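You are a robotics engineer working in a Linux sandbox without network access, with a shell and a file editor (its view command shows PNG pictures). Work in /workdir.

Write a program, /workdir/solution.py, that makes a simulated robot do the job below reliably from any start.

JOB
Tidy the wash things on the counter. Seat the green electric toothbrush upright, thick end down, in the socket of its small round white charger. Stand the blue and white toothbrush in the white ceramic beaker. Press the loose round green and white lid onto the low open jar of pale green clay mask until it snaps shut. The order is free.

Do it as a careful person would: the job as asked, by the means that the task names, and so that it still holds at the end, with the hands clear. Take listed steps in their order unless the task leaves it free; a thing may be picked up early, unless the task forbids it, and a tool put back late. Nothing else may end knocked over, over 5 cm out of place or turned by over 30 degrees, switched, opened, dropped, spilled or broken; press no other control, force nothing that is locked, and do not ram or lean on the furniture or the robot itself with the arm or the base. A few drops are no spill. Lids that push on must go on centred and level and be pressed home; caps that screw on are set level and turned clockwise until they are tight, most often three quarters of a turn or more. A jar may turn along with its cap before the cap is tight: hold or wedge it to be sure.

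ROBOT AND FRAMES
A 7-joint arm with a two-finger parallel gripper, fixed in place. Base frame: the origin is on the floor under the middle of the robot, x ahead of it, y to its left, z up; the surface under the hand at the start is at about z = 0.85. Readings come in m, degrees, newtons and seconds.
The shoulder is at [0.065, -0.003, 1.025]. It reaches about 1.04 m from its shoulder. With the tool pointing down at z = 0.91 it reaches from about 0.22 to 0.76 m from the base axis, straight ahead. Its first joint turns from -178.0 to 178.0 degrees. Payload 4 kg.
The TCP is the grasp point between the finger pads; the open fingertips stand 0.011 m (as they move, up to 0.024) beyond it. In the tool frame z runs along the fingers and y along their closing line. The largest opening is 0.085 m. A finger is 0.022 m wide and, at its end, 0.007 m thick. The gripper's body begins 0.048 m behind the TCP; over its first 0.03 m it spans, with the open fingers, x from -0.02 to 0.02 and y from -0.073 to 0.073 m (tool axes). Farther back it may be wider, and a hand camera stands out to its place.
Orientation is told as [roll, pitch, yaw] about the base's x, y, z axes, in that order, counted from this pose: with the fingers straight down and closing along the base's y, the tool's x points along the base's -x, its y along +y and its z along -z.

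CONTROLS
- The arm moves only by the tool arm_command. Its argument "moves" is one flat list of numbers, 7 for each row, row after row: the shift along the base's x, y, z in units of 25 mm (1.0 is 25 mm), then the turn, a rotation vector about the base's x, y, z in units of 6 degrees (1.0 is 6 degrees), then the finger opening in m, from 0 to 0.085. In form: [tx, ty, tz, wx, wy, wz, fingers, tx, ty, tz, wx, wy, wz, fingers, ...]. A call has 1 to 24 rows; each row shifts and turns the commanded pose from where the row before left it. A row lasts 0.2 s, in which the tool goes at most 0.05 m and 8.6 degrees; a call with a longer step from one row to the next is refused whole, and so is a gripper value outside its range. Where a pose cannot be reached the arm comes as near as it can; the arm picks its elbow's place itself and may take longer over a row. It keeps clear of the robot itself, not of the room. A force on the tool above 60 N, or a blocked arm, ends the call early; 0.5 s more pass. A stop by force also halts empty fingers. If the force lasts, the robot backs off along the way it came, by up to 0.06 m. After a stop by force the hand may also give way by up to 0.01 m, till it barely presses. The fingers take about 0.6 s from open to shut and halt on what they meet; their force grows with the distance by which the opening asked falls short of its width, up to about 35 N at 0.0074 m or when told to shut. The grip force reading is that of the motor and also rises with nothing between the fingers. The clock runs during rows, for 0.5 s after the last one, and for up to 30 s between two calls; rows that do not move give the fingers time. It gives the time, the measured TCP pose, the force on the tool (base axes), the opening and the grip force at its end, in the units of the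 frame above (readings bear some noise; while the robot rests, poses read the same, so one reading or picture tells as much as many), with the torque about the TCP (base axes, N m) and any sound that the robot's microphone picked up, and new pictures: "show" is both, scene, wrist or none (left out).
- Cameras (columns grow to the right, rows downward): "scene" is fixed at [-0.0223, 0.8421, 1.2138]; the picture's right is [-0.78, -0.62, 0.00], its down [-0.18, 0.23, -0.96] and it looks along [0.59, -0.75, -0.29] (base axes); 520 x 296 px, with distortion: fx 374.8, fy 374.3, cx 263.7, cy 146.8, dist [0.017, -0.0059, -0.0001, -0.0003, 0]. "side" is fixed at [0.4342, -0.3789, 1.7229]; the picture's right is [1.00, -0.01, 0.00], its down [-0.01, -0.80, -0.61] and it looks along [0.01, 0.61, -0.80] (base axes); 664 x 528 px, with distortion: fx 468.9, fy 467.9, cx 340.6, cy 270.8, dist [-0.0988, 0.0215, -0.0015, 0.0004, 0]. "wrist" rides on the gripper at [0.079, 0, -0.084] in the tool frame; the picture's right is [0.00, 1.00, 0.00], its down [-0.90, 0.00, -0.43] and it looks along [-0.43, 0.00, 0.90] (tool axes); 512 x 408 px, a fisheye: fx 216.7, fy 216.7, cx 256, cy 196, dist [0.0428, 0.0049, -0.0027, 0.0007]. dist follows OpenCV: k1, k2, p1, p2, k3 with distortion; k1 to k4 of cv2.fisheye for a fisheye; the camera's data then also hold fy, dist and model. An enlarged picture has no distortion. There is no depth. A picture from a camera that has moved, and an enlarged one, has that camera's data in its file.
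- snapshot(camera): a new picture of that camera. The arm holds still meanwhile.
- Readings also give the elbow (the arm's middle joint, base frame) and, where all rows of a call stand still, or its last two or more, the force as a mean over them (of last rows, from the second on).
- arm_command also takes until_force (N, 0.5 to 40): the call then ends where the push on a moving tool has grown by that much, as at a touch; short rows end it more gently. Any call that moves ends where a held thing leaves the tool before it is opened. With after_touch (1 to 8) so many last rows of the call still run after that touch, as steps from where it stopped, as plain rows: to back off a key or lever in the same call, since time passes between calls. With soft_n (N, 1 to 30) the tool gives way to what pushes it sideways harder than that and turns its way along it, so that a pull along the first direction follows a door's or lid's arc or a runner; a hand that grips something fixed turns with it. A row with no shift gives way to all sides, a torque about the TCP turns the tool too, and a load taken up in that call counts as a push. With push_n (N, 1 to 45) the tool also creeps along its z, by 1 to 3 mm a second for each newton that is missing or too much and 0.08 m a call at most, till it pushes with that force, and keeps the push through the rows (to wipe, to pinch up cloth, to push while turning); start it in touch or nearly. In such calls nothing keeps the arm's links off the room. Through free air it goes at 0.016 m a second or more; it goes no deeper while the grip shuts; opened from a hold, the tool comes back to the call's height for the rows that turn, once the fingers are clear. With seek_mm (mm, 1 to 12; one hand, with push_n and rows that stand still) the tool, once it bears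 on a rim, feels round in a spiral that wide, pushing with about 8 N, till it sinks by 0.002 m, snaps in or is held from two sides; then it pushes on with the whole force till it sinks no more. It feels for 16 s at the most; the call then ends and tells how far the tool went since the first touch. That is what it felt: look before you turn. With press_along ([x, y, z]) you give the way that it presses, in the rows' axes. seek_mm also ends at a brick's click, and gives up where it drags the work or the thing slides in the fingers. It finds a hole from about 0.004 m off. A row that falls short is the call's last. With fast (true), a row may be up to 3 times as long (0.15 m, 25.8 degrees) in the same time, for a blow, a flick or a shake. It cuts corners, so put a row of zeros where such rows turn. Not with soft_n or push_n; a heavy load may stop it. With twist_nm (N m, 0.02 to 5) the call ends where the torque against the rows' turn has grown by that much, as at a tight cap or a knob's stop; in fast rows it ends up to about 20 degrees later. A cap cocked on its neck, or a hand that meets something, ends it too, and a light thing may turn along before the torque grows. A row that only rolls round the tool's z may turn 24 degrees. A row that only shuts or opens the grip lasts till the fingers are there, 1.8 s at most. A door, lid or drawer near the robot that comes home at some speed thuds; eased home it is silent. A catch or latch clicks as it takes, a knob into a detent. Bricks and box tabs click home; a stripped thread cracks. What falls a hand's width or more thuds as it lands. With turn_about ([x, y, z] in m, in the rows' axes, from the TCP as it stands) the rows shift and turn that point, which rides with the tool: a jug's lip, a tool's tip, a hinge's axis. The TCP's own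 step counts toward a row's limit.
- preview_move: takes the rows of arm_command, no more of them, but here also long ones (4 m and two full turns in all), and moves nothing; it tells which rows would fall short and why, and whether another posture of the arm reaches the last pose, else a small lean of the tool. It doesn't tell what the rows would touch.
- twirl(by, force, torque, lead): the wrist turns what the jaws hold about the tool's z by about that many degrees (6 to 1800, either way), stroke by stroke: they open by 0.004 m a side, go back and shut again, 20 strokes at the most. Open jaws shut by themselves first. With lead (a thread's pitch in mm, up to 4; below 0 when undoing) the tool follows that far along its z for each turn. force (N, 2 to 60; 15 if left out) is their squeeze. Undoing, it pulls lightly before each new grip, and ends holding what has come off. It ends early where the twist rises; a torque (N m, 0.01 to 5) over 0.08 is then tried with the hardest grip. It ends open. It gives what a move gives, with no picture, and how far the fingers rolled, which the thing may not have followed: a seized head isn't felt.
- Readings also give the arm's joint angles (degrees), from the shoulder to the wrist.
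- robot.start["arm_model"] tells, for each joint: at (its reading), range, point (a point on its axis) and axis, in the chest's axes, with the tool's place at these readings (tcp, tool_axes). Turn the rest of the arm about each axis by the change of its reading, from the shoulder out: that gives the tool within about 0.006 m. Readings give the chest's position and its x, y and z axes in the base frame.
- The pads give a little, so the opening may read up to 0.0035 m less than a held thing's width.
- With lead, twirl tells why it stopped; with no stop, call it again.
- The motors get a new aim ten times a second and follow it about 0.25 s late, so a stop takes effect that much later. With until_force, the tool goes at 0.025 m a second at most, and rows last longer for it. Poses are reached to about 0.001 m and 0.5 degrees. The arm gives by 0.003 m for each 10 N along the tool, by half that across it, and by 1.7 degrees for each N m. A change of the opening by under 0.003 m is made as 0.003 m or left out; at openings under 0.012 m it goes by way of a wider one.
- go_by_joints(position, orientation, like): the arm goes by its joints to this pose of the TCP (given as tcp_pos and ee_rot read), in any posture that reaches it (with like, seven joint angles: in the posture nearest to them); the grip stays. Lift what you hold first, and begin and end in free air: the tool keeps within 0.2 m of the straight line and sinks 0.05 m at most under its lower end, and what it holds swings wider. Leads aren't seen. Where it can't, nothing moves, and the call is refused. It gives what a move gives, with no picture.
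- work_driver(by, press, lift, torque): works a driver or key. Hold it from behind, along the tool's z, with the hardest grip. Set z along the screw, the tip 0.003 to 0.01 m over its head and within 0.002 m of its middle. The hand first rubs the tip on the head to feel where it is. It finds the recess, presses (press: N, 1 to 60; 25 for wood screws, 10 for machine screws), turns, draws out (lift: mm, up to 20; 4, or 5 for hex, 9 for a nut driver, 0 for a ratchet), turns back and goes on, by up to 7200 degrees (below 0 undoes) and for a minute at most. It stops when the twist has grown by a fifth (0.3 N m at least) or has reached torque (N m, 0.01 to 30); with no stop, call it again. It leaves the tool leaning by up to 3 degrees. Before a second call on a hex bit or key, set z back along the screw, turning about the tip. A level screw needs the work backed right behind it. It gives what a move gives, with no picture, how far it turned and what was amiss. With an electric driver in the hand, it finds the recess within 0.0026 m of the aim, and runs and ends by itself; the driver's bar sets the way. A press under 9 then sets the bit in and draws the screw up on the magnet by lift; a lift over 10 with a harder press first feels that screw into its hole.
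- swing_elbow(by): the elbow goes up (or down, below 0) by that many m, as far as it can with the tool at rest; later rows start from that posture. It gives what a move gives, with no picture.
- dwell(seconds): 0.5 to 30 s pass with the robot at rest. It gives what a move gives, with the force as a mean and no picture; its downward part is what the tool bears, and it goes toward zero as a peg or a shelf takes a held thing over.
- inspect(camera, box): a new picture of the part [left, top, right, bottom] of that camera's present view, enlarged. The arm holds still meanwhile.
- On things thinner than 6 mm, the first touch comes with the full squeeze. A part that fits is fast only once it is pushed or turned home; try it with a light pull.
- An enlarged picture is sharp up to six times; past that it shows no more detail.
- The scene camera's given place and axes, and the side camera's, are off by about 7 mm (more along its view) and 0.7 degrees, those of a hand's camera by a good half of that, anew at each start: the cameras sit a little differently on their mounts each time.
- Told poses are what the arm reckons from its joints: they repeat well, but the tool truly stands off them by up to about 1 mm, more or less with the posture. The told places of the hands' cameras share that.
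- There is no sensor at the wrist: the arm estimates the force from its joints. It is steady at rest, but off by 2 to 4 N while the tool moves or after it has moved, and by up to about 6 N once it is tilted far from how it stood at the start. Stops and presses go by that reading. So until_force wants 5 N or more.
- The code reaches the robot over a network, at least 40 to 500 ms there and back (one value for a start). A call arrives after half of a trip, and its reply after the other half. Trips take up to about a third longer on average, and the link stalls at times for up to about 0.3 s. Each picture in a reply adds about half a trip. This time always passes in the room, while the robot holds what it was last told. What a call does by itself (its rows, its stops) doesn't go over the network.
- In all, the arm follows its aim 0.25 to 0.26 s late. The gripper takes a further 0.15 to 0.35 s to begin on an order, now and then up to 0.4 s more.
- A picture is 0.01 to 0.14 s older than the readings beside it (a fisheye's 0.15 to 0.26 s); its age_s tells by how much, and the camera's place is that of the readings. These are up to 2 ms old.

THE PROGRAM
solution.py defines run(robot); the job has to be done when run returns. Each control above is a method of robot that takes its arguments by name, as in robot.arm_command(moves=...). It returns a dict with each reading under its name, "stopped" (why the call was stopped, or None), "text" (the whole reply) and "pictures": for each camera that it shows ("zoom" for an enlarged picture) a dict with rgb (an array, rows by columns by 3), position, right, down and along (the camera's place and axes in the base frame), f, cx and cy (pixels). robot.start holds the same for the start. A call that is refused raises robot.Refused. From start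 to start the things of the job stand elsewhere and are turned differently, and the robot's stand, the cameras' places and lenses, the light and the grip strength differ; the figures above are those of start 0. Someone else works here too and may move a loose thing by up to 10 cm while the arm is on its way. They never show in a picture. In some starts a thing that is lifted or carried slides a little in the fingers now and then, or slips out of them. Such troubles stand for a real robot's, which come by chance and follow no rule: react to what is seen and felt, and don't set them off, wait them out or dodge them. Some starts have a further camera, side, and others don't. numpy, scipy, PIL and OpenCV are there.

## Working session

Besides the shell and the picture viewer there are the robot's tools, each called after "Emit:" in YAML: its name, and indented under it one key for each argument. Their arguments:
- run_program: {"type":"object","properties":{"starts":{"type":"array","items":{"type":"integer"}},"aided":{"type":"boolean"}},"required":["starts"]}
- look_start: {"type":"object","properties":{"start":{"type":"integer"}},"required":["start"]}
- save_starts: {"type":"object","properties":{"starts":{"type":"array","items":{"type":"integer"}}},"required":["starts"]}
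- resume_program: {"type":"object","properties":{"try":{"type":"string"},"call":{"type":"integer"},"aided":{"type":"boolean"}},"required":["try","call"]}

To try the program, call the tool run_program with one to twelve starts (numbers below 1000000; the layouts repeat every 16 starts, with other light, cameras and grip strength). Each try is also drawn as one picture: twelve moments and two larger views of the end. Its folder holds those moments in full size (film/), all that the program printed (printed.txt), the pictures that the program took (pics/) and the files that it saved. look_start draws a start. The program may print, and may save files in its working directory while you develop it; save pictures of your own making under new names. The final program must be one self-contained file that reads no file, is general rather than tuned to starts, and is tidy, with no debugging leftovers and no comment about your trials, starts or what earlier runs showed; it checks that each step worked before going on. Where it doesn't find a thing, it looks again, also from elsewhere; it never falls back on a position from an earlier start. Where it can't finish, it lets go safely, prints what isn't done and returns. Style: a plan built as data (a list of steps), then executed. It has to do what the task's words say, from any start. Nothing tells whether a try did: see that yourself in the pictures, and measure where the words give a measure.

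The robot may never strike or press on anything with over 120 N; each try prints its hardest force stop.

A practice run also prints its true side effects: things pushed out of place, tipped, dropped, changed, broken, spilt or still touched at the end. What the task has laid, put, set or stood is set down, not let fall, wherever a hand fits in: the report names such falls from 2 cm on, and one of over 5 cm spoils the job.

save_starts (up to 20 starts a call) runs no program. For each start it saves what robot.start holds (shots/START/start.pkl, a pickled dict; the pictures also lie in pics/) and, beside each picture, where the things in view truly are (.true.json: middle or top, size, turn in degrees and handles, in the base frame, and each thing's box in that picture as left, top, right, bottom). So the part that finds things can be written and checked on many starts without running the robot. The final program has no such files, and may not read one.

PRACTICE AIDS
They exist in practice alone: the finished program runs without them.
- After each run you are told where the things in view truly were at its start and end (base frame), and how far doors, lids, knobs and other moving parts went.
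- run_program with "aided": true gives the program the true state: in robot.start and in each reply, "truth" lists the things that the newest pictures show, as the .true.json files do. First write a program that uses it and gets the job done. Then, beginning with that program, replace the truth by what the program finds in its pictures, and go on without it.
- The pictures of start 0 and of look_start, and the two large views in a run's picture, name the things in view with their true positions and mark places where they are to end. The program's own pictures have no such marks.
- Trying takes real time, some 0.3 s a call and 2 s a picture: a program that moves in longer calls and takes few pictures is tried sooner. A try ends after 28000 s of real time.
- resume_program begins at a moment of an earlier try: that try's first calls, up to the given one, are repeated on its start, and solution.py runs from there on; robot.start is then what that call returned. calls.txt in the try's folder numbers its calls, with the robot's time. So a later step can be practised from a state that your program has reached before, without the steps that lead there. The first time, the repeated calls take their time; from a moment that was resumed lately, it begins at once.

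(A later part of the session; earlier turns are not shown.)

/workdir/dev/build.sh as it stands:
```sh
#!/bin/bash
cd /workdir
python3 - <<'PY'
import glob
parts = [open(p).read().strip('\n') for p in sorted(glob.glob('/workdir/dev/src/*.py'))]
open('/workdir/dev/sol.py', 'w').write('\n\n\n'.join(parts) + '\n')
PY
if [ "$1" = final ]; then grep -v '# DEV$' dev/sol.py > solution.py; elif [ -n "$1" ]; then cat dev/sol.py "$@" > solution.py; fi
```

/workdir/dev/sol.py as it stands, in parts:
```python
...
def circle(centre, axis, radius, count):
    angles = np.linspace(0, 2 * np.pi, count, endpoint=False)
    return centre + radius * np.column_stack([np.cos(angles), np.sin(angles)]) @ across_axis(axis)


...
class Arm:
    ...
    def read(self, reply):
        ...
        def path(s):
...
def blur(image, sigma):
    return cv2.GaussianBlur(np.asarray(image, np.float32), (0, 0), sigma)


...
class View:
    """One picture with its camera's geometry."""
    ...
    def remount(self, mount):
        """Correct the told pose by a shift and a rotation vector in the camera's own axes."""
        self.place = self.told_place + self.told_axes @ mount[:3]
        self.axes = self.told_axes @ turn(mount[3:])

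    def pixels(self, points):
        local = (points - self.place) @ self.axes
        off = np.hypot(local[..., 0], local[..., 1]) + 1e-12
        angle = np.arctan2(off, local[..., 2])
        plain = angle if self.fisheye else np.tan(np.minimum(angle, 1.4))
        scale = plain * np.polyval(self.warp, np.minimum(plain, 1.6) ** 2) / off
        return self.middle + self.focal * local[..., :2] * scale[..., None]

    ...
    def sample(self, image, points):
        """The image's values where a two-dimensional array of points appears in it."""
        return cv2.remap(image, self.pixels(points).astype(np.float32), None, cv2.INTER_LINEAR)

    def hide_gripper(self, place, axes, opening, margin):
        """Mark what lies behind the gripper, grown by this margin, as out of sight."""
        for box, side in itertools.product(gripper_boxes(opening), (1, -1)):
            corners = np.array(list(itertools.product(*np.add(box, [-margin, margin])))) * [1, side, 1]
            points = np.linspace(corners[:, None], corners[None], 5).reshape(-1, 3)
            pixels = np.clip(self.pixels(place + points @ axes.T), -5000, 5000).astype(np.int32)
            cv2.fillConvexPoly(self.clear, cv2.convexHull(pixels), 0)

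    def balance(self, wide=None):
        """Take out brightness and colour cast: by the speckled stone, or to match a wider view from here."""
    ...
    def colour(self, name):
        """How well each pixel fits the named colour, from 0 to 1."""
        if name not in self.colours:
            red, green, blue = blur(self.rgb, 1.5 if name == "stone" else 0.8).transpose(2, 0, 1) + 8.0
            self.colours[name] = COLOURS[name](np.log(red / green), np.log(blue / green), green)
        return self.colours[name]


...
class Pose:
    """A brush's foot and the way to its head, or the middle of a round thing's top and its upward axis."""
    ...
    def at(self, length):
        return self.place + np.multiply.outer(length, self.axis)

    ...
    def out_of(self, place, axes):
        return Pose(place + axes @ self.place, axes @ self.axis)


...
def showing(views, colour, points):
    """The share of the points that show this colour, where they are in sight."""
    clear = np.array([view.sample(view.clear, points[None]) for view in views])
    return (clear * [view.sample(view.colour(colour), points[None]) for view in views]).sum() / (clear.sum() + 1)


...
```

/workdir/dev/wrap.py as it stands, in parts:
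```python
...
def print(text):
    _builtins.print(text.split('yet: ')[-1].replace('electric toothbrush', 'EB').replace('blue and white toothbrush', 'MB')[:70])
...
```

Emit:
run_program:
  starts: [300,301,302,303,304,305]

```text
start 300: the program ran to its end; ended at 169 s after 135 calls; force stops 0; side effects: none; picture: runs/024_start300/film.png
truly, at the start (base frame, m): electric toothbrush middle [0.351, 0.244, 0.864], turned -140.0 degrees; charging cup top [0.724, 0.499, 0.863], turned 130.0 degrees; toothbrush middle [0.468, 0.015, 0.858], turned -118.0 degrees; brush mug top [0.825, 0.302, 0.857], turned 175.0 degrees; clay mask jar middle [0.666, 0.056, 0.875], turned -146.0 degrees; hair dryer middle [0.475, 0.514, 0.888], turned 130.0 degrees; tumbler middle [0.548, 0.352, 0.903], turned 130.0 degrees; tumbler middle [0.589, 0.256, 0.903], turned 130.0 degrees; coaster middle [0.548, 0.352, 0.852], turned 130.0 degrees; hair dryer switch middle [0.517, 0.479, 0.904], slid to 0.0 (shut 0.0, open 0.016); coaster middle [0.589, 0.256, 0.852], turned 130.0 degrees
truly, at the end (base frame, m): electric toothbrush middle [0.723, 0.498, 0.978], turned 145.0 degrees; charging cup top [0.724, 0.499, 0.863], turned 130.0 degrees; toothbrush middle [0.843, 0.317, 0.95], turned 41.0 degrees; brush mug top [0.825, 0.302, 0.857], turned 175.0 degrees; clay mask jar middle [0.667, 0.056, 0.875], turned -147.0 degrees; lid middle [0.667, 0.056, 0.898], turned -151.0 degrees; lid middle [0.812, 0.129, 0.938], turned -46.0 degrees; lid middle [0.844, 0.091, 0.938], turned -55.0 degrees; small conditioner bottle middle [0.812, 0.129, 0.899], turned -46.0 degrees; guest tray middle [0.763, 0.141, 0.861], turned 130.0 degrees; lid middle [0.839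, -0.043, 0.932], turned -40.0 degrees; small shampoo bottle middle [0.844, 0.091, 0.899], turned -55.0 degrees; small shower gel bottle middle [0.839, -0.043, 0.893], turned -40.0 degrees; tumbler middle [0.589, 0.256, 0.903], turned 130.0 degrees; coaster middle [0.589, 0.256, 0.852], turned 130.0 degrees; nail brush middle [0.945, 0.032, 0.867], turned -155.0 degrees
truly, parts that move: hair dryer switch slides from 0 (shut) to 16 (open) mm: 0 at the start, 0 to 0 on the way, 0 at the end; toothbrush key slides from 0 (shut) to 2 (open) mm: -0 at the start, -0 to -0 on the way, -0 at the end; top left drawer slides from 0 (shut) to 420 (open) mm: 0 at the start, 0 to 0 on the way, 0 at the end; left cupboard door turns from 0 (shut) to 100 (open) degrees: 0 at the start, 0 to 0 on the way, 0 at the end; top right drawer slides from 0 (shut) to 420 (open) mm: 0 at the start, 0 to 0 on the way, 0 at the end
All done.

start 301: the program ran to its end; ended at 238 s after 164 calls; force stops 0; side effects: none; picture: runs/024_start301/film.png
truly, at the start (base frame, m): electric toothbrush middle [0.422, -0.025, 0.864], turned -180.0 degrees; charging cup top [0.872, -0.068, 0.863], turned 90.0 degrees; toothbrush middle [0.439, -0.273, 0.858], turned -62.0 degrees; brush mug top [0.814, -0.409, 0.857], turned 23.0 degrees; clay mask jar middle [0.344, -0.475, 0.875], turned -8.0 degrees; tumbler middle [0.612, -0.169, 0.903], turned 90.0 degrees; coaster middle [0.612, -0.169, 0.852], turned 90.0 degrees; tumbler middle [0.642, -0.069, 0.903], turned 90.0 degrees; coaster middle [0.642, -0.069, 0.852], turned 90.0 degrees; lid middle [0.703, -0.408, 0.938], turned -86.0 degrees; guest tray middle [0.673, -0.369, 0.861], turned 90.0 degrees;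 hair dryer middle [0.69, 0.103, 0.888], turned 90.0 degrees; hair dryer switch middle [0.7, 0.049, 0.904], slid to 0.0 (shut 0.0, open 0.016); small conditioner bottle middle [0.703, -0.408, 0.899], turned -86.0 degrees; lid middle [0.703, -0.458, 0.938], turned -95.0 degrees
truly, at the end (base frame, m): electric toothbrush middle [0.872, -0.068, 0.978], turned 106.0 degrees; charging cup top [0.872, -0.068, 0.863], turned 90.0 degrees; toothbrush middle [0.83, -0.427, 0.95], turned -45.0 degrees; brush mug top [0.814, -0.409, 0.857], turned 23.0 degrees; clay mask jar middle [0.344, -0.475, 0.875], turned -8.0 degrees; lid middle [0.344, -0.475, 0.898], turned -60.0 degrees; lid middle [0.613, -0.559, 0.932], turned -80.0 degrees; small shower gel bottle middle [0.613, -0.559, 0.893], turned -80.0 degrees; lid middle [0.703, -0.458, 0.938], turned -95.0 degrees; lid middle [0.703, -0.408, 0.938], turned -86.0 degrees; small shampoo bottle middle [0.703, -0.458, 0.899], turned -95.0 degrees; guest tray middle [0.673, -0.369, 0.861], turned 90.0 degrees; small conditioner bottle middle [0.703, -0.408, 0.899], turned -86.0 degrees; tumbler middle [0.612, -0.169, 0.903], turned 90.0 degrees; nail brush middle [0.743, -0.568, 0.867], turned 165.0 degrees; coaster middle [0.612, -0.169, 0.852], turned 90.0 degrees
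truly, parts that move: hair dryer switch slides from 0 (shut) to 16 (open) mm: 0 at the start, 0 to 0 on the way, 0 at the end; toothbrush key slides from 0 (shut) to 2 (open) mm: -0 at the start, -0 to -0 on the way, -0 at the end; top left drawer slides from 0 (shut) to 420 (open) mm: 0 at the start, 0 to 0 on the way, 0 at the end; left cupboard door turns from 0 (shut) to 100 (open) degrees: 0 at the start, 0 to 0 on the way, 0 at the end; top right drawer slides from 0 (shut) to 420 (open) mm: 0 at the start, 0 to 0 on the way, 0 at the end
the MB is not where it was.
All done.

start 302: the program ran to its end; ended at 248 s after 192 calls; force stops 0; side effects: none; picture: runs/024_start302/film.png
truly, at the start (base frame, m): electric toothbrush middle [0.372, -0.062, 0.864], turned 180.0 degrees; charging cup top [0.822, -0.107, 0.863], turned 90.0 degrees; toothbrush middle [0.386, -0.304, 0.858], turned -107.0 degrees; brush mug top [0.702, -0.159, 0.857], turned -79.0 degrees; clay mask jar middle [0.467, -0.408, 0.875], turned 174.0 degrees; toothbrush key middle [0.372, -0.068, 0.878], slid to -0.0 (shut 0.0, open 0.002); tumbler middle [0.592, -0.107, 0.903], turned 90.0 degrees; tumbler middle [0.561, -0.206, 0.903], turned 90.0 degrees; hair dryer middle [0.64, 0.065, 0.888], turned 90.0 degrees; coaster middle [0.592, -0.107, 0.852], turned 90.0 degrees; hair dryer switch middle [0.65, 0.011, 0.904], slid to 0.0 (shut 0.0, open 0.016); coaster middle [0.561, -0.206, 0.852], turned 90.0 degrees; toothbrush beaker middle [0.702, -0.159, 0.903], turned -79.0 degrees; toothbrush charger middle [0.822, -0.107, 0.87], turned 90.0 degrees; guest tray middle [0.621, -0.407, 0.861], turned 90.0 degrees; lid middle [0.651, -0.447, 0.938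], turned -86.0 degrees
truly, at the end (base frame, m): electric toothbrush middle [0.821, -0.108, 0.978], turned -128.0 degrees; charging cup top [0.822, -0.107, 0.863], turned 90.0 degrees; toothbrush middle [0.704, -0.175, 0.941], turned -73.0 degrees; brush mug top [0.702, -0.159, 0.857], turned -79.0 degrees; clay mask jar middle [0.467, -0.408, 0.875], turned 174.0 degrees; lid middle [0.467, -0.408, 0.898], turned -180.0 degrees; lid middle [0.651, -0.447, 0.938], turned -86.0 degrees; lid middle [0.65, -0.497, 0.938], turned -95.0 degrees; guest tray middle [0.621, -0.407, 0.861], turned 90.0 degrees; small conditioner bottle middle [0.651, -0.447, 0.899], turned -86.0 degrees; lid middle [0.56, -0.596, 0.932], turned -80.0 degrees; small shampoo bottle middle [0.65, -0.497, 0.899], turned -95.0 degrees; small shower gel bottle middle [0.56, -0.596, 0.893], turned -80.0 degrees; tumbler middle [0.561, -0.206, 0.903], turned 90.0 degrees; coaster middle [0.561, -0.206, 0.852], turned 90.0 degrees; nail brush middle [0.69, -0.607, 0.867], turned 165.0 degrees
truly, parts that move: toothbrush key slides from 0 (shut) to 2 (open) mm: -0 at the start, -0 to -0 on the way, -0 at the end; hair dryer switch slides from 0 (shut) to 16 (open) mm: 0 at the start, 0 to 0 on the way, 0 at the end
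it slipped out of the fingers.
the MB is not where it was.
All done.

start 303: the program ran to its end; ended at 243 s after 163 calls; force stops 0; side effects: none; picture: runs/024_start303/film.png
truly, at the start (base frame, m): electric toothbrush middle [0.321, 0.23, 0.864], turned -135.0 degrees; charging cup top [0.669, 0.519, 0.863], turned 135.0 degrees; toothbrush middle [0.565, 0.072, 0.858], turned 145.0 degrees; brush mug top [0.766, 0.368, 0.857], turned -51.0 degrees; clay mask jar middle [0.612, -0.163, 0.875], turned 43.0 degrees; lid middle [0.743, -0.16, 0.855], turned 135.0 degrees; toothbrush key middle [0.326, 0.225, 0.878], slid to -0.0 (shut 0.0, open 0.002); lid middle [0.835, -0.011, 0.932], turned -35.0 degrees; tumbler middle [0.557, 0.264, 0.903], turned 135.0 degrees
truly, at the end (base frame, m): electric toothbrush middle [0.668, 0.518, 0.978], turned 148.0 degrees; charging cup top [0.669, 0.519, 0.863], turned 135.0 degrees; toothbrush middle [0.782, 0.385, 0.95], turned 48.0 degrees; brush mug top [0.766, 0.368, 0.857], turned -51.0 degrees; clay mask jar middle [0.612, -0.163, 0.875], turned 43.0 degrees; lid middle [0.612, -0.163, 0.898], turned -4.0 degrees; lid middle [0.835, -0.011, 0.932], turned -35.0 degrees; small shower gel bottle middle [0.835, -0.011, 0.893], turned -35.0 degrees; lid middle [0.827, 0.124, 0.938], turned -50.0 degrees; lid middle [0.791, 0.159, 0.938], turned -41.0 degrees; small shampoo bottle middle [0.827, 0.124, 0.899], turned -50.0 degrees; small conditioner bottle middle [0.791, 0.159, 0.899], turned -41.0 degrees; guest tray middle [0.742, 0.166, 0.861], turned 135.0 degrees; nail brush middle [0.933, 0.075, 0.867], turned -150.0 degrees; tumbler middle [0.557, 0.264, 0.903], turned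 135.0 degrees
truly, parts that move: toothbrush key slides from 0 (shut) to 2 (open) mm: -0 at the start, -0 to -0 on the way, -0 at the end; hair dryer switch slides from 0 (shut) to 16 (open) mm: 0 at the start, 0 to 0 on the way, 0 at the end; top right drawer slides from 0 (shut) to 420 (open) mm: 0 at the start, 0 to 0 on the way, 0 at the end
it slipped out of the fingers.
All done.

start 304: the program ran to its end; ended at 470 s after 315 calls; force stops 0; side effects: none; picture: runs/024_start304/film.png
truly, at the start (base frame, m): electric toothbrush middle [0.303, 0.274, 0.864], turned -138.0 degrees; charging cup top [0.669, 0.54, 0.863], turned 132.0 degrees; toothbrush middle [0.434, 0.176, 0.858], turned 42.0 degrees; brush mug top [0.651, 0.403, 0.857], turned 89.0 degrees; clay mask jar middle [0.596, -0.112, 0.875], turned -136.0 degrees; lid middle [0.699, -0.142, 0.855], turned 132.0 degrees; lid middle [0.8, 0.001, 0.932], turned -38.0 degrees
truly, at the end (base frame, m): electric toothbrush middle [0.666, 0.538, 0.978], turned 162.0 degrees; charging cup top [0.669, 0.54, 0.863], turned 132.0 degrees; toothbrush middle [0.647, 0.423, 0.94], turned 115.0 degrees; brush mug top [0.651, 0.403, 0.857], turned 88.0 degrees; clay mask jar middle [0.596, -0.112, 0.875], turned -136.0 degrees; lid middle [0.596, -0.112, 0.898], turned -93.0 degrees; lid middle [0.8, 0.001, 0.932], turned -38.0 degrees; small shower gel bottle middle [0.8, 0.001, 0.893], turned -38.0 degrees; lid middle [0.801, 0.135, 0.938], turned -53.0 degrees; lid middle [0.767, 0.173, 0.938], turned -44.0 degrees; small shampoo bottle middle [0.801, 0.135, 0.899], turned -53.0 degrees; small conditioner bottle middle [0.767, 0.173, 0.899], turned -44.0 degrees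; guest tray middle [0.718, 0.182, 0.861], turned 132.0 degrees; nail brush middle [0.903, 0.079, 0.867], turned -153.0 degrees; tumbler middle [0.541, 0.292, 0.903], turned 132.0 degrees; top right drawer middle [0.843, -0.199, 0.667], slid to 0.0 (shut 0.0, open 0.42)
truly, parts that move: toothbrush key slides from 0 (shut) to 2 (open) mm: -0 at the start, -0 to -0 on the way, -0 at the end; hair dryer switch slides from 0 (shut) to 16 (open) mm: 0 at the start, 0 to 0 on the way, 0 at the end; top left drawer slides from 0 (shut) to 420 (open) mm: 0 at the start, 0 to 0 on the way, 0 at the end; left cupboard door turns from 0 (shut) to 100 (open) degrees: 0 at the start, 0 to 0 on the way, 0 at the end; top right drawer slides from 0 (shut) to 420 (open) mm: 0 at the start, 0 to 0 on the way, 0 at the end
it slipped out of the fingers.
it slipped out of the fingers.
the MB has to be laid down and gripped anew.
it slipped out of the fingers.
it slipped out of the fingers.
the lid has to be laid down and gripped anew.
All done.

start 305: the program ran to its end; ended at 231 s after 157 calls; force stops 0; side effects: none; picture: runs/024_start305/film.png
truly, at the start (base frame, m): electric toothbrush middle [0.341, 0.255, 0.864], turned -137.0 degrees; charging cup top [0.701, 0.53, 0.863], turned 133.0 degrees; toothbrush middle [0.476, 0.08, 0.858], turned 29.0 degrees; brush mug top [0.701, 0.399, 0.857], turned -130.0 degrees; clay mask jar middle [0.527, -0.053, 0.875], turned 0.0 degrees; toothbrush key middle [0.346, 0.25, 0.878], slid to -0.0 (shut 0.0, open 0.002)
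truly, at the end (base frame, m): electric toothbrush middle [0.699, 0.528, 0.978], turned -85.0 degrees; charging cup top [0.701, 0.53, 0.863], turned 133.0 degrees; toothbrush middle [0.711, 0.411, 0.941], turned 51.0 degrees; brush mug top [0.701, 0.399, 0.857], turned -130.0 degrees; clay mask jar middle [0.528, -0.053, 0.875], turned 0.0 degrees; lid middle [0.528, -0.053, 0.898], turned -12.0 degrees; lid middle [0.845, -0.006, 0.932], turned -37.0 degrees; small shower gel bottle middle [0.845, -0.006, 0.893], turned -37.0 degrees; tumbler middle [0.579, 0.279, 0.903], turned 133.0 degrees; guest tray middle [0.759, 0.174, 0.861], turned 133.0 degrees; lid middle [0.808, 0.165, 0.938], turned -43.0 degrees; lid middle [0.842, 0.128, 0.938], turned -52.0 degrees; coaster middle [0.579, 0.279, 0.852], turned 133.0 degrees; small conditioner bottle middle [0.808, 0.165, 0.899], turned -43.0 degrees; small shampoo bottle middle [0.842, 0.128, 0.899], turned -52.0 degrees; tumbler middle [0.532, 0.373, 0.903], turned 133.0 degrees
truly, parts that move: toothbrush key slides from 0 (shut) to 2 (open) mm: -0 at the start, -0 to -0 on the way, -0 at the end; hair dryer switch slides from 0 (shut) to 16 (open) mm: 0 at the start, 0 to 0 on the way, 0 at the end; top left drawer slides from 0 (shut) to 420 (open) mm: 0 at the start, 0 to 0 on the way, 0 at the end; top right drawer slides from 0 (shut) to 420 (open) mm: 0 at the start, 0 to 0 on the way, 0 at the end
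the EB is not where it was.
All done.
```

```bash
cd /workdir; grep "low handle showing" runs/024_*/trace.txt; grep -h -A4 "STEP press_lid" runs/024*/trace.txt | grep "until_force" | sed 's/.*stopped in/stopped in/' | cut -c1-60; grep -n "blue area\|standing\|lid on jar" runs/024_*/trace.txt | cut -c1-220
```

```text
runs/024_start300/trace.txt:# low handle showing 0.0
runs/024_start301/trace.txt:# low handle showing 0.0
runs/024_start302/trace.txt:# low handle showing 0.0
runs/024_start303/trace.txt:# low handle showing 0.0
runs/024_start304/trace.txt:# low handle showing 0.0
runs/024_start305/trace.txt:# low handle showing 0.0
stopped in row 10: the force on the tool changed by as much 
stopped in row 9: the force on the tool changed by as much a
stopped in row 10: the force on the tool changed by as much 
stopped in row 11: the force on the tool changed by as much 
stopped in row 9: the force on the tool changed by as much a
stopped in row 8: the force on the tool changed by as much a
runs/024_start300/trace.txt:98:# standing Pose(place=array([0.7237, 0.4996, 0.8627]), axis=array([-0.0062, -0.0078,  1.    ]), fit=np.float64(0.8342937875829771))
runs/024_start300/trace.txt:155:# blue area mm2 554.0
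runs/024_start300/trace.txt:213:# lid on jar Pose(place=array([0.6668, 0.0564, 0.9026]), axis=array([ 0.0025, -0.0029,  1.    ]), fit=np.float64(0.999651538555947)) [0.6666 0.0558 0.9027]
runs/024_start300/trace.txt:227:# lid on jar Pose(place=array([0.667 , 0.0565, 0.9019]), axis=array([ 0.0014, -0.0029,  1.    ]), fit=np.float64(0.9996604477406663)) [0.6666 0.0558 0.9027]
runs/024_start301/trace.txt:98:# standing Pose(place=array([ 0.8711, -0.0656,  0.8639]), axis=array([-0.0077, -0.003 ,  1.    ]), fit=np.float64(0.843196612031263))
runs/024_start301/trace.txt:205:# blue area mm2 509.0
runs/024_start301/trace.txt:265:# lid on jar Pose(place=array([ 0.3447, -0.4739,  0.9032]), axis=array([ 0.    , -0.0045,  1.    ]), fit=np.float64(0.9995965460958156)) [ 0.3446 -0.474   0.9039]
runs/024_start301/trace.txt:279:# lid on jar Pose(place=array([ 0.3446, -0.4739,  0.9025]), axis=array([ 0.0009, -0.0047,  1.    ]), fit=np.float64(0.9996621599142546)) [ 0.3446 -0.474   0.9039]
runs/024_start302/trace.txt:155:# standing Pose(place=array([ 0.824 , -0.1063,  0.8613]), axis=array([-0.0263, -0.0019,  0.9997]), fit=np.float64(0.8174894612610223))
runs/024_start302/trace.txt:261:# blue area mm2 244.0
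runs/024_start302/trace.txt:320:# lid on jar Pose(place=array([ 0.4682, -0.4082,  0.9018]), axis=array([ 0.0006, -0.0015,  1.    ]), fit=np.float64(0.9995999899006318)) [ 0.4679 -0.4081  0.9012]
runs/024_start302/trace.txt:332:# lid on jar Pose(place=array([ 0.4683, -0.4081,  0.9008]), axis=array([0.0001, 0.0006, 1.    ]), fit=np.float64(0.9996252007230023)) [ 0.4679 -0.4081  0.9012]
runs/024_start303/trace.txt:98:# standing Pose(place=array([0.6678, 0.5185, 0.8637]), axis=array([-0.0114, -0.0216,  0.9997]), fit=np.float64(0.8113767861015857))
runs/024_start303/trace.txt:211:# blue area mm2 567.9999999999999
runs/024_start303/trace.txt:269:# lid on jar Pose(place=array([ 0.6119, -0.1628,  0.9041]), axis=array([0.0014, 0.0016, 1.    ]), fit=np.float64(0.9996461738670794)) [ 0.6116 -0.1625  0.9037]
runs/024_start303/trace.txt:281:# lid on jar Pose(place=array([ 0.6116, -0.1629,  0.9027]), axis=array([0.0014, 0.0023, 1.    ]), fit=np.float64(0.9995961724054859)) [ 0.6116 -0.1625  0.9037]
runs/024_start304/trace.txt:155:# standing Pose(place=array([0.6681, 0.5393, 0.8624]), axis=array([-0.0056, -0.0088,  0.9999]), fit=np.float64(0.8320564103188485))
runs/024_start304/trace.txt:338:# blue area mm2 165.0
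runs/024_start304/trace.txt:526:# lid on jar Pose(place=array([ 0.5954, -0.1123,  0.9029]), axis=array([-0.0019, -0.0023,  1.    ]), fit=np.float64(0.9996631162244319)) [ 0.5951 -0.1129  0.9024]
runs/024_start304/trace.txt:538:# lid on jar Pose(place=array([ 0.5956, -0.1128,  0.9018]), axis=array([-0.0023, -0.0024,  1.    ]), fit=np.float64(0.9996582295806958)) [ 0.5951 -0.1129  0.9024]
runs/024_start305/trace.txt:152:# standing Pose(place=array([0.7   , 0.5299, 0.8632]), axis=array([-0.0122, -0.022 ,  0.9997]), fit=np.float64(0.8631656814477378))
runs/024_start305/trace.txt:206:# blue area mm2 334.0
runs/024_start305/trace.txt:264:# lid on jar Pose(place=array([ 0.5275, -0.0532,  0.9031]), axis=array([ 0.    , -0.0004,  1.    ]), fit=np.float64(0.9996384414860524)) [ 0.5272 -0.0529  0.9032]
runs/024_start305/trace.txt:276:# lid on jar Pose(place=array([ 0.5273, -0.0529,  0.9021]), axis=array([ 0.0004, -0.0004,  1.    ]), fit=np.float64(0.9997216386466282)) [ 0.5272 -0.0529  0.9032]
```

View /workdir/runs/024_start304/film.png

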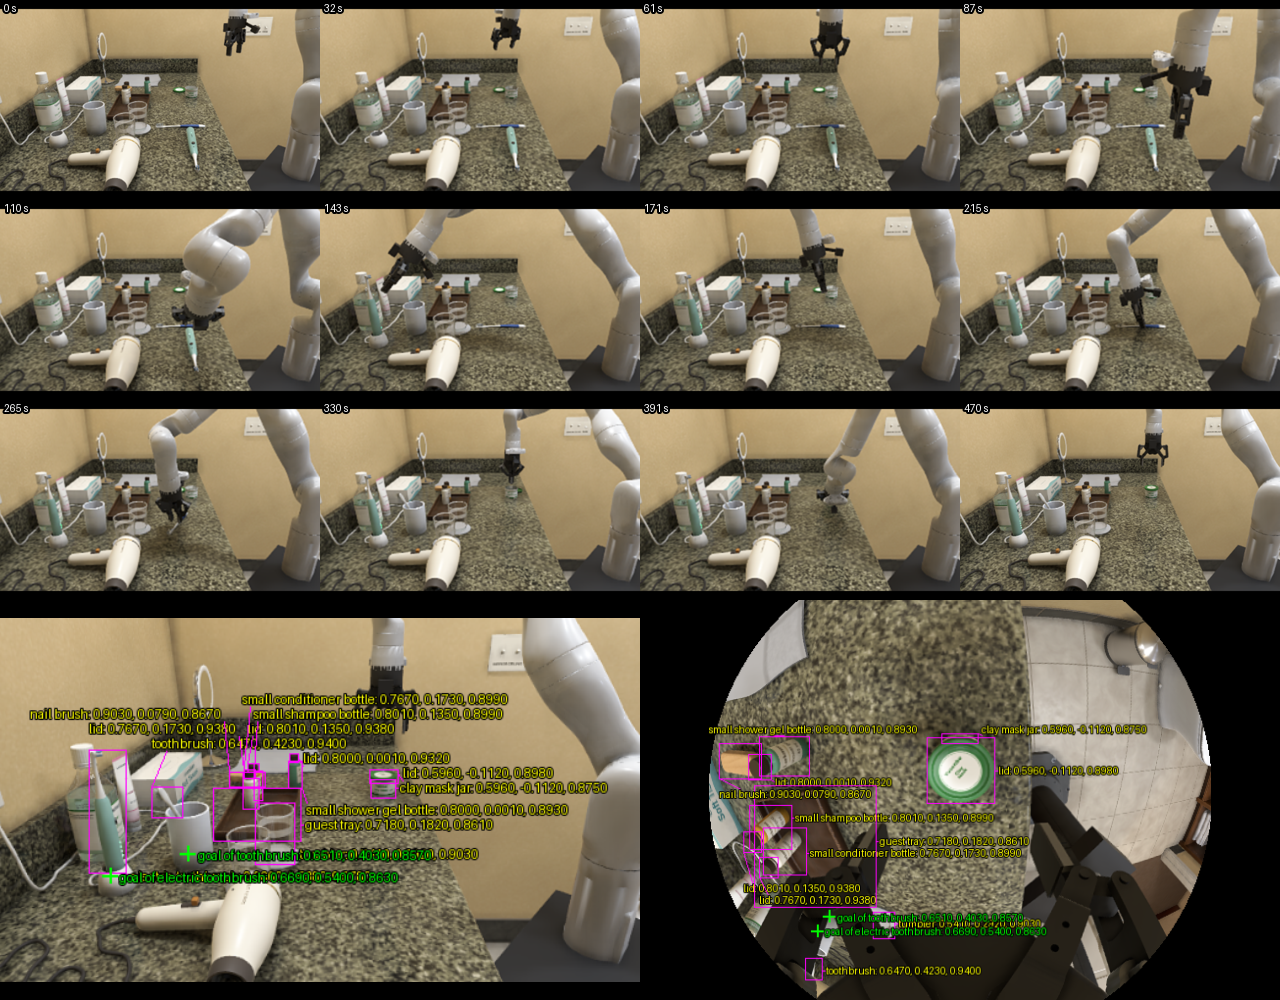

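```bash
cd /workdir/dev && cat > /tmp/chk.py <<'PY'
import sys, pickle, glob, numpy as np, cv2
sys.dont_write_bytecode = True
sys.path.insert(0,'/workdir/dev')
import sol
sol.note=lambda *a: None
tiles=[]
for d in sorted(glob.glob('/workdir/runs/024_start*')):
    L=pickle.load(open(d+'/calls.pkl','rb'))
    i=[k for k,e in enumerate(L) if e[0]=='note' and e[1][0]=='low handle showing'][0]
    snap=[e for e in L[:i] if e[0]=='snapshot'][-1][2]
    arm=[e for e in L[:i] if e[0]=='arm_command'][-1][2]
    held=[e for e in L[:i] if e[0]=='note' and e[1][0]=='held'][-1][1][2]
    cal=[e for e in L[:i] if e[0]=='note' and e[1][0]=='calib'][-1][1][2]
    place=np.array(arm['tcp_pos']); axes=sol.Rotation.from_euler('xyz',arm['ee_rot'],degrees=True).as_matrix()@sol.TOOL_DOWN
    v=sol.View(snap['pictures']['wrist']); v.remount((cal/[1e3,1e3,1e3,1,1,1,1e3])[:6]); v.hide_gripper(place,axes,arm['grip_width'],0.004); v.balance()
    pose=sol.Pose(*held).out_of(place,axes)
    pts=pose.at(np.linspace(0.028,0.040,5))
    # the same points in the last picture before the descent
    j=[k for k,e in enumerate(L[:i]) if e[0]=='snapshot'][-2]
    arm0=[e for e in L[:j] if e[0]=='arm_command'][-1][2]
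    p0=np.array(arm0['tcp_pos']); a0=sol.Rotation.from_euler('xyz',arm0['ee_rot'],degrees=True).as_matrix()@sol.TOOL_DOWN
    v0=sol.View(L[j][2]['pictures']['wrist']); v0.remount((cal/[1e3,1e3,1e3,1,1,1,1e3])[:6]); v0.hide_gripper(p0,a0,arm0['grip_width'],0.004); v0.balance()
    print(d[-3:], 'clear', v.sample(v.clear,pts[None]).round(1), 'in beaker', sol.showing([v],'blue',pts), 'in free air', round(float(sol.showing([v0],'blue',sol.Pose(*held).out_of(p0,a0).at(np.linspace(0.028,0.040,5)))),2),
          'blue along', v.sample(v.colour('blue'),pose.at(np.arange(0.03,0.1,0.005))[None]).round(1))
    im=cv2.resize(snap['pictures']['wrist']['rgb'],None,fx=3,fy=3)
    px=v.pixels(pts)*3+1
    for p in px: cv2.circle(im,tuple(int(x) for x in p),2,(255,0,0),-1)
    c=px.mean(0).astype(int)
    tiles.append(im[max(c[1]-150,0):max(c[1]-150,0)+360,c[0]-200:c[0]+200])
cv2.imwrite('/tmp/low.png',np.vstack([np.hstack(tiles[:3]),np.hstack(tiles[3:])])[...,::-1])
PY
python3 /tmp/chk.py
```

```text
300 clear [[1. 1. 1. 1. 1.]] in beaker 0.0 in free air 0.83 blue along [[0. 0. 0. 0. 0. 0. 0. 0. 0. 0. 1. 1. 1. 0. 0.]]
301 clear [[1. 1. 1. 1. 1.]] in beaker 0.0 in free air 0.83 blue along [[0. 0. 0. 0. 0. 0. 0. 0. 0. 0. 0. 0. 0. 0. 0.]]
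302 clear [[1. 1. 1. 1. 1.]] in beaker 0.0 in free air 0.83 blue along [[0. 0. 0. 0. 0. 0. 0. 0. 0. 0. 0. 0. 0. 0. 0.]]
303 clear [[1. 1. 1. 1. 1.]] in beaker 0.0 in free air 0.83 blue along [[0.  0.  0.  0.  0.  0.  0.  0.  0.  0.2 1.  1.  1.  0.  0. ]]
304 clear [[1. 1. 1. 1. 1.]] in beaker 0.0 in free air 0.83 blue along [[0. 0. 0. 0. 0. 0. 0. 0. 0. 0. 0. 0. 0. 0. 0.]]
305 clear [[1. 1. 1. 1. 1.]] in beaker 0.0 in free air 0.83 blue along [[0.  0.  0.  0.  0.  0.  0.  0.  0.  0.6 1.  1.  1.  0.  0. ]]
```

View /tmp/low.png

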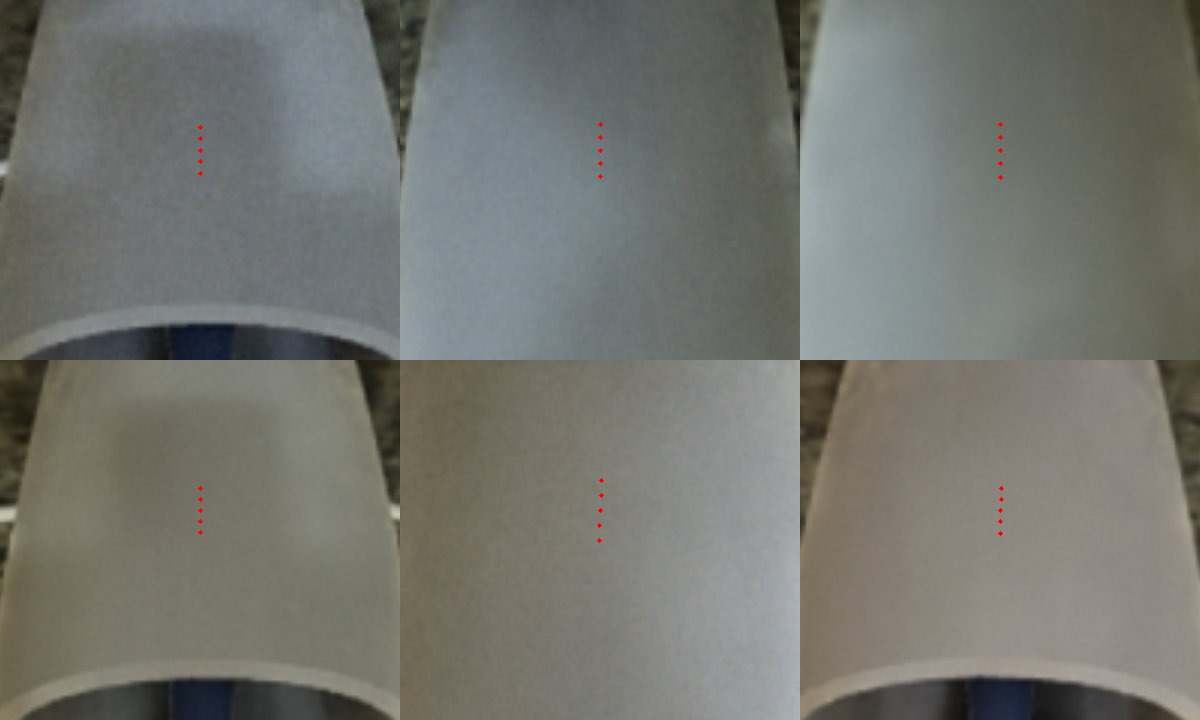

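```bash
cd /workdir/dev && cat >> /tmp/chk.py <<'PY'
PY
python3 - <<'PY'
s=open('/tmp/chk.py').read()
s=s.replace("    im=cv2.resize(","""    c0=v.pixels(pts).mean(0).astype(int); patch=sol.blur(v.rgb,0.8)[c0[1]-40:c0[1]+30,c0[0]-45:c0[0]+45]+8
    r=np.log(patch[...,0]/patch[...,1]); b=np.log(patch[...,2]/patch[...,1])
    print('    wall: max b %.2f  max b-r %.2f  max blue %.2f'%(np.percentile(b,99),np.percentile(b-r,99), v.colour('blue')[c0[1]-40:c0[1]+30,c0[0]-45:c0[0]+45].max()))
    im=cv2.resize(""")
open('/tmp/chk.py','w').write(s)
PY
python3 /tmp/chk.py | grep wall
```

```text
    wall: max b -0.04  max b-r -0.02  max blue 0.00
    wall: max b -0.02  max b-r 0.01  max blue 0.00
    wall: max b -0.04  max b-r -0.02  max blue 0.00
    wall: max b -0.03  max b-r -0.01  max blue 0.00
    wall: max b -0.03  max b-r -0.00  max blue 0.00
    wall: max b -0.05  max b-r -0.02  max blue 0.00
```

```bash
cd /workdir/dev && ./build.sh final && cp ../solution.py final_v3.py && cd .. && md5sum solution.py && wc -l solution.py && grep -n "note(\|DEV\|open(\|truth\|pickle" solution.py; awk 'length>120' solution.py | wc -l; python3 -B -c "
import ast,sys
src=open('solution.py').read(); t=ast.parse(src)
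names={n.id for n in ast.walk(t) if isinstance(n,ast.Name) and isinstance(n.ctx,ast.Load)}|{n.attr for n in ast.walk(t) if isinstance(n,ast.Attribute)}
print('unused defs:',[n.name for n in ast.walk(t) if isinstance(n,(ast.FunctionDef,ast.ClassDef)) and n.name not in names])
exec(compile(src,'solution.py','exec'),sys.modules['__main__'].__dict__)
print('imports ok')"; python3 -m pyflakes solution.py 2>/dev/null; diff dev/final_v2.py solution.py; grep -n -i "start\b\|trial\|tried\|earlier" solution.py | grep "#\|\"\"\""
```

```text
4b9bce576f0492a68854fc15a8c05c2b  solution.py
1503 solution.py
0
unused defs: ['run', '__init__', '__init__', '__init__', '__init__', '__init__']
imports ok
1233c1233
< BRUSH_LEAN = 8      # in the beaker; steep enough that its foot does not slide
---
> BRUSH_LEAN = 10     # from upright, as it is set down in the beaker
1359a1360,1364
>     low_handle = job.held_pose().at(np.linspace(0.028, 0.040, 5))
>     bare = showing([job.photo()], "blue", low_handle)
>     if bare > 0.5:
>         arm.line(*over, speed=0.08)
>         raise Setback("the beaker's wall is not round the toothbrush")
1443c1448,1449
<     arm.feel(-UP * 0.015, step=0.0015)
---
>     if not arm.feel(-UP * 0.020, step=0.0015):
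>         raise job.lose(LID, "is not felt under the fingertips")
```

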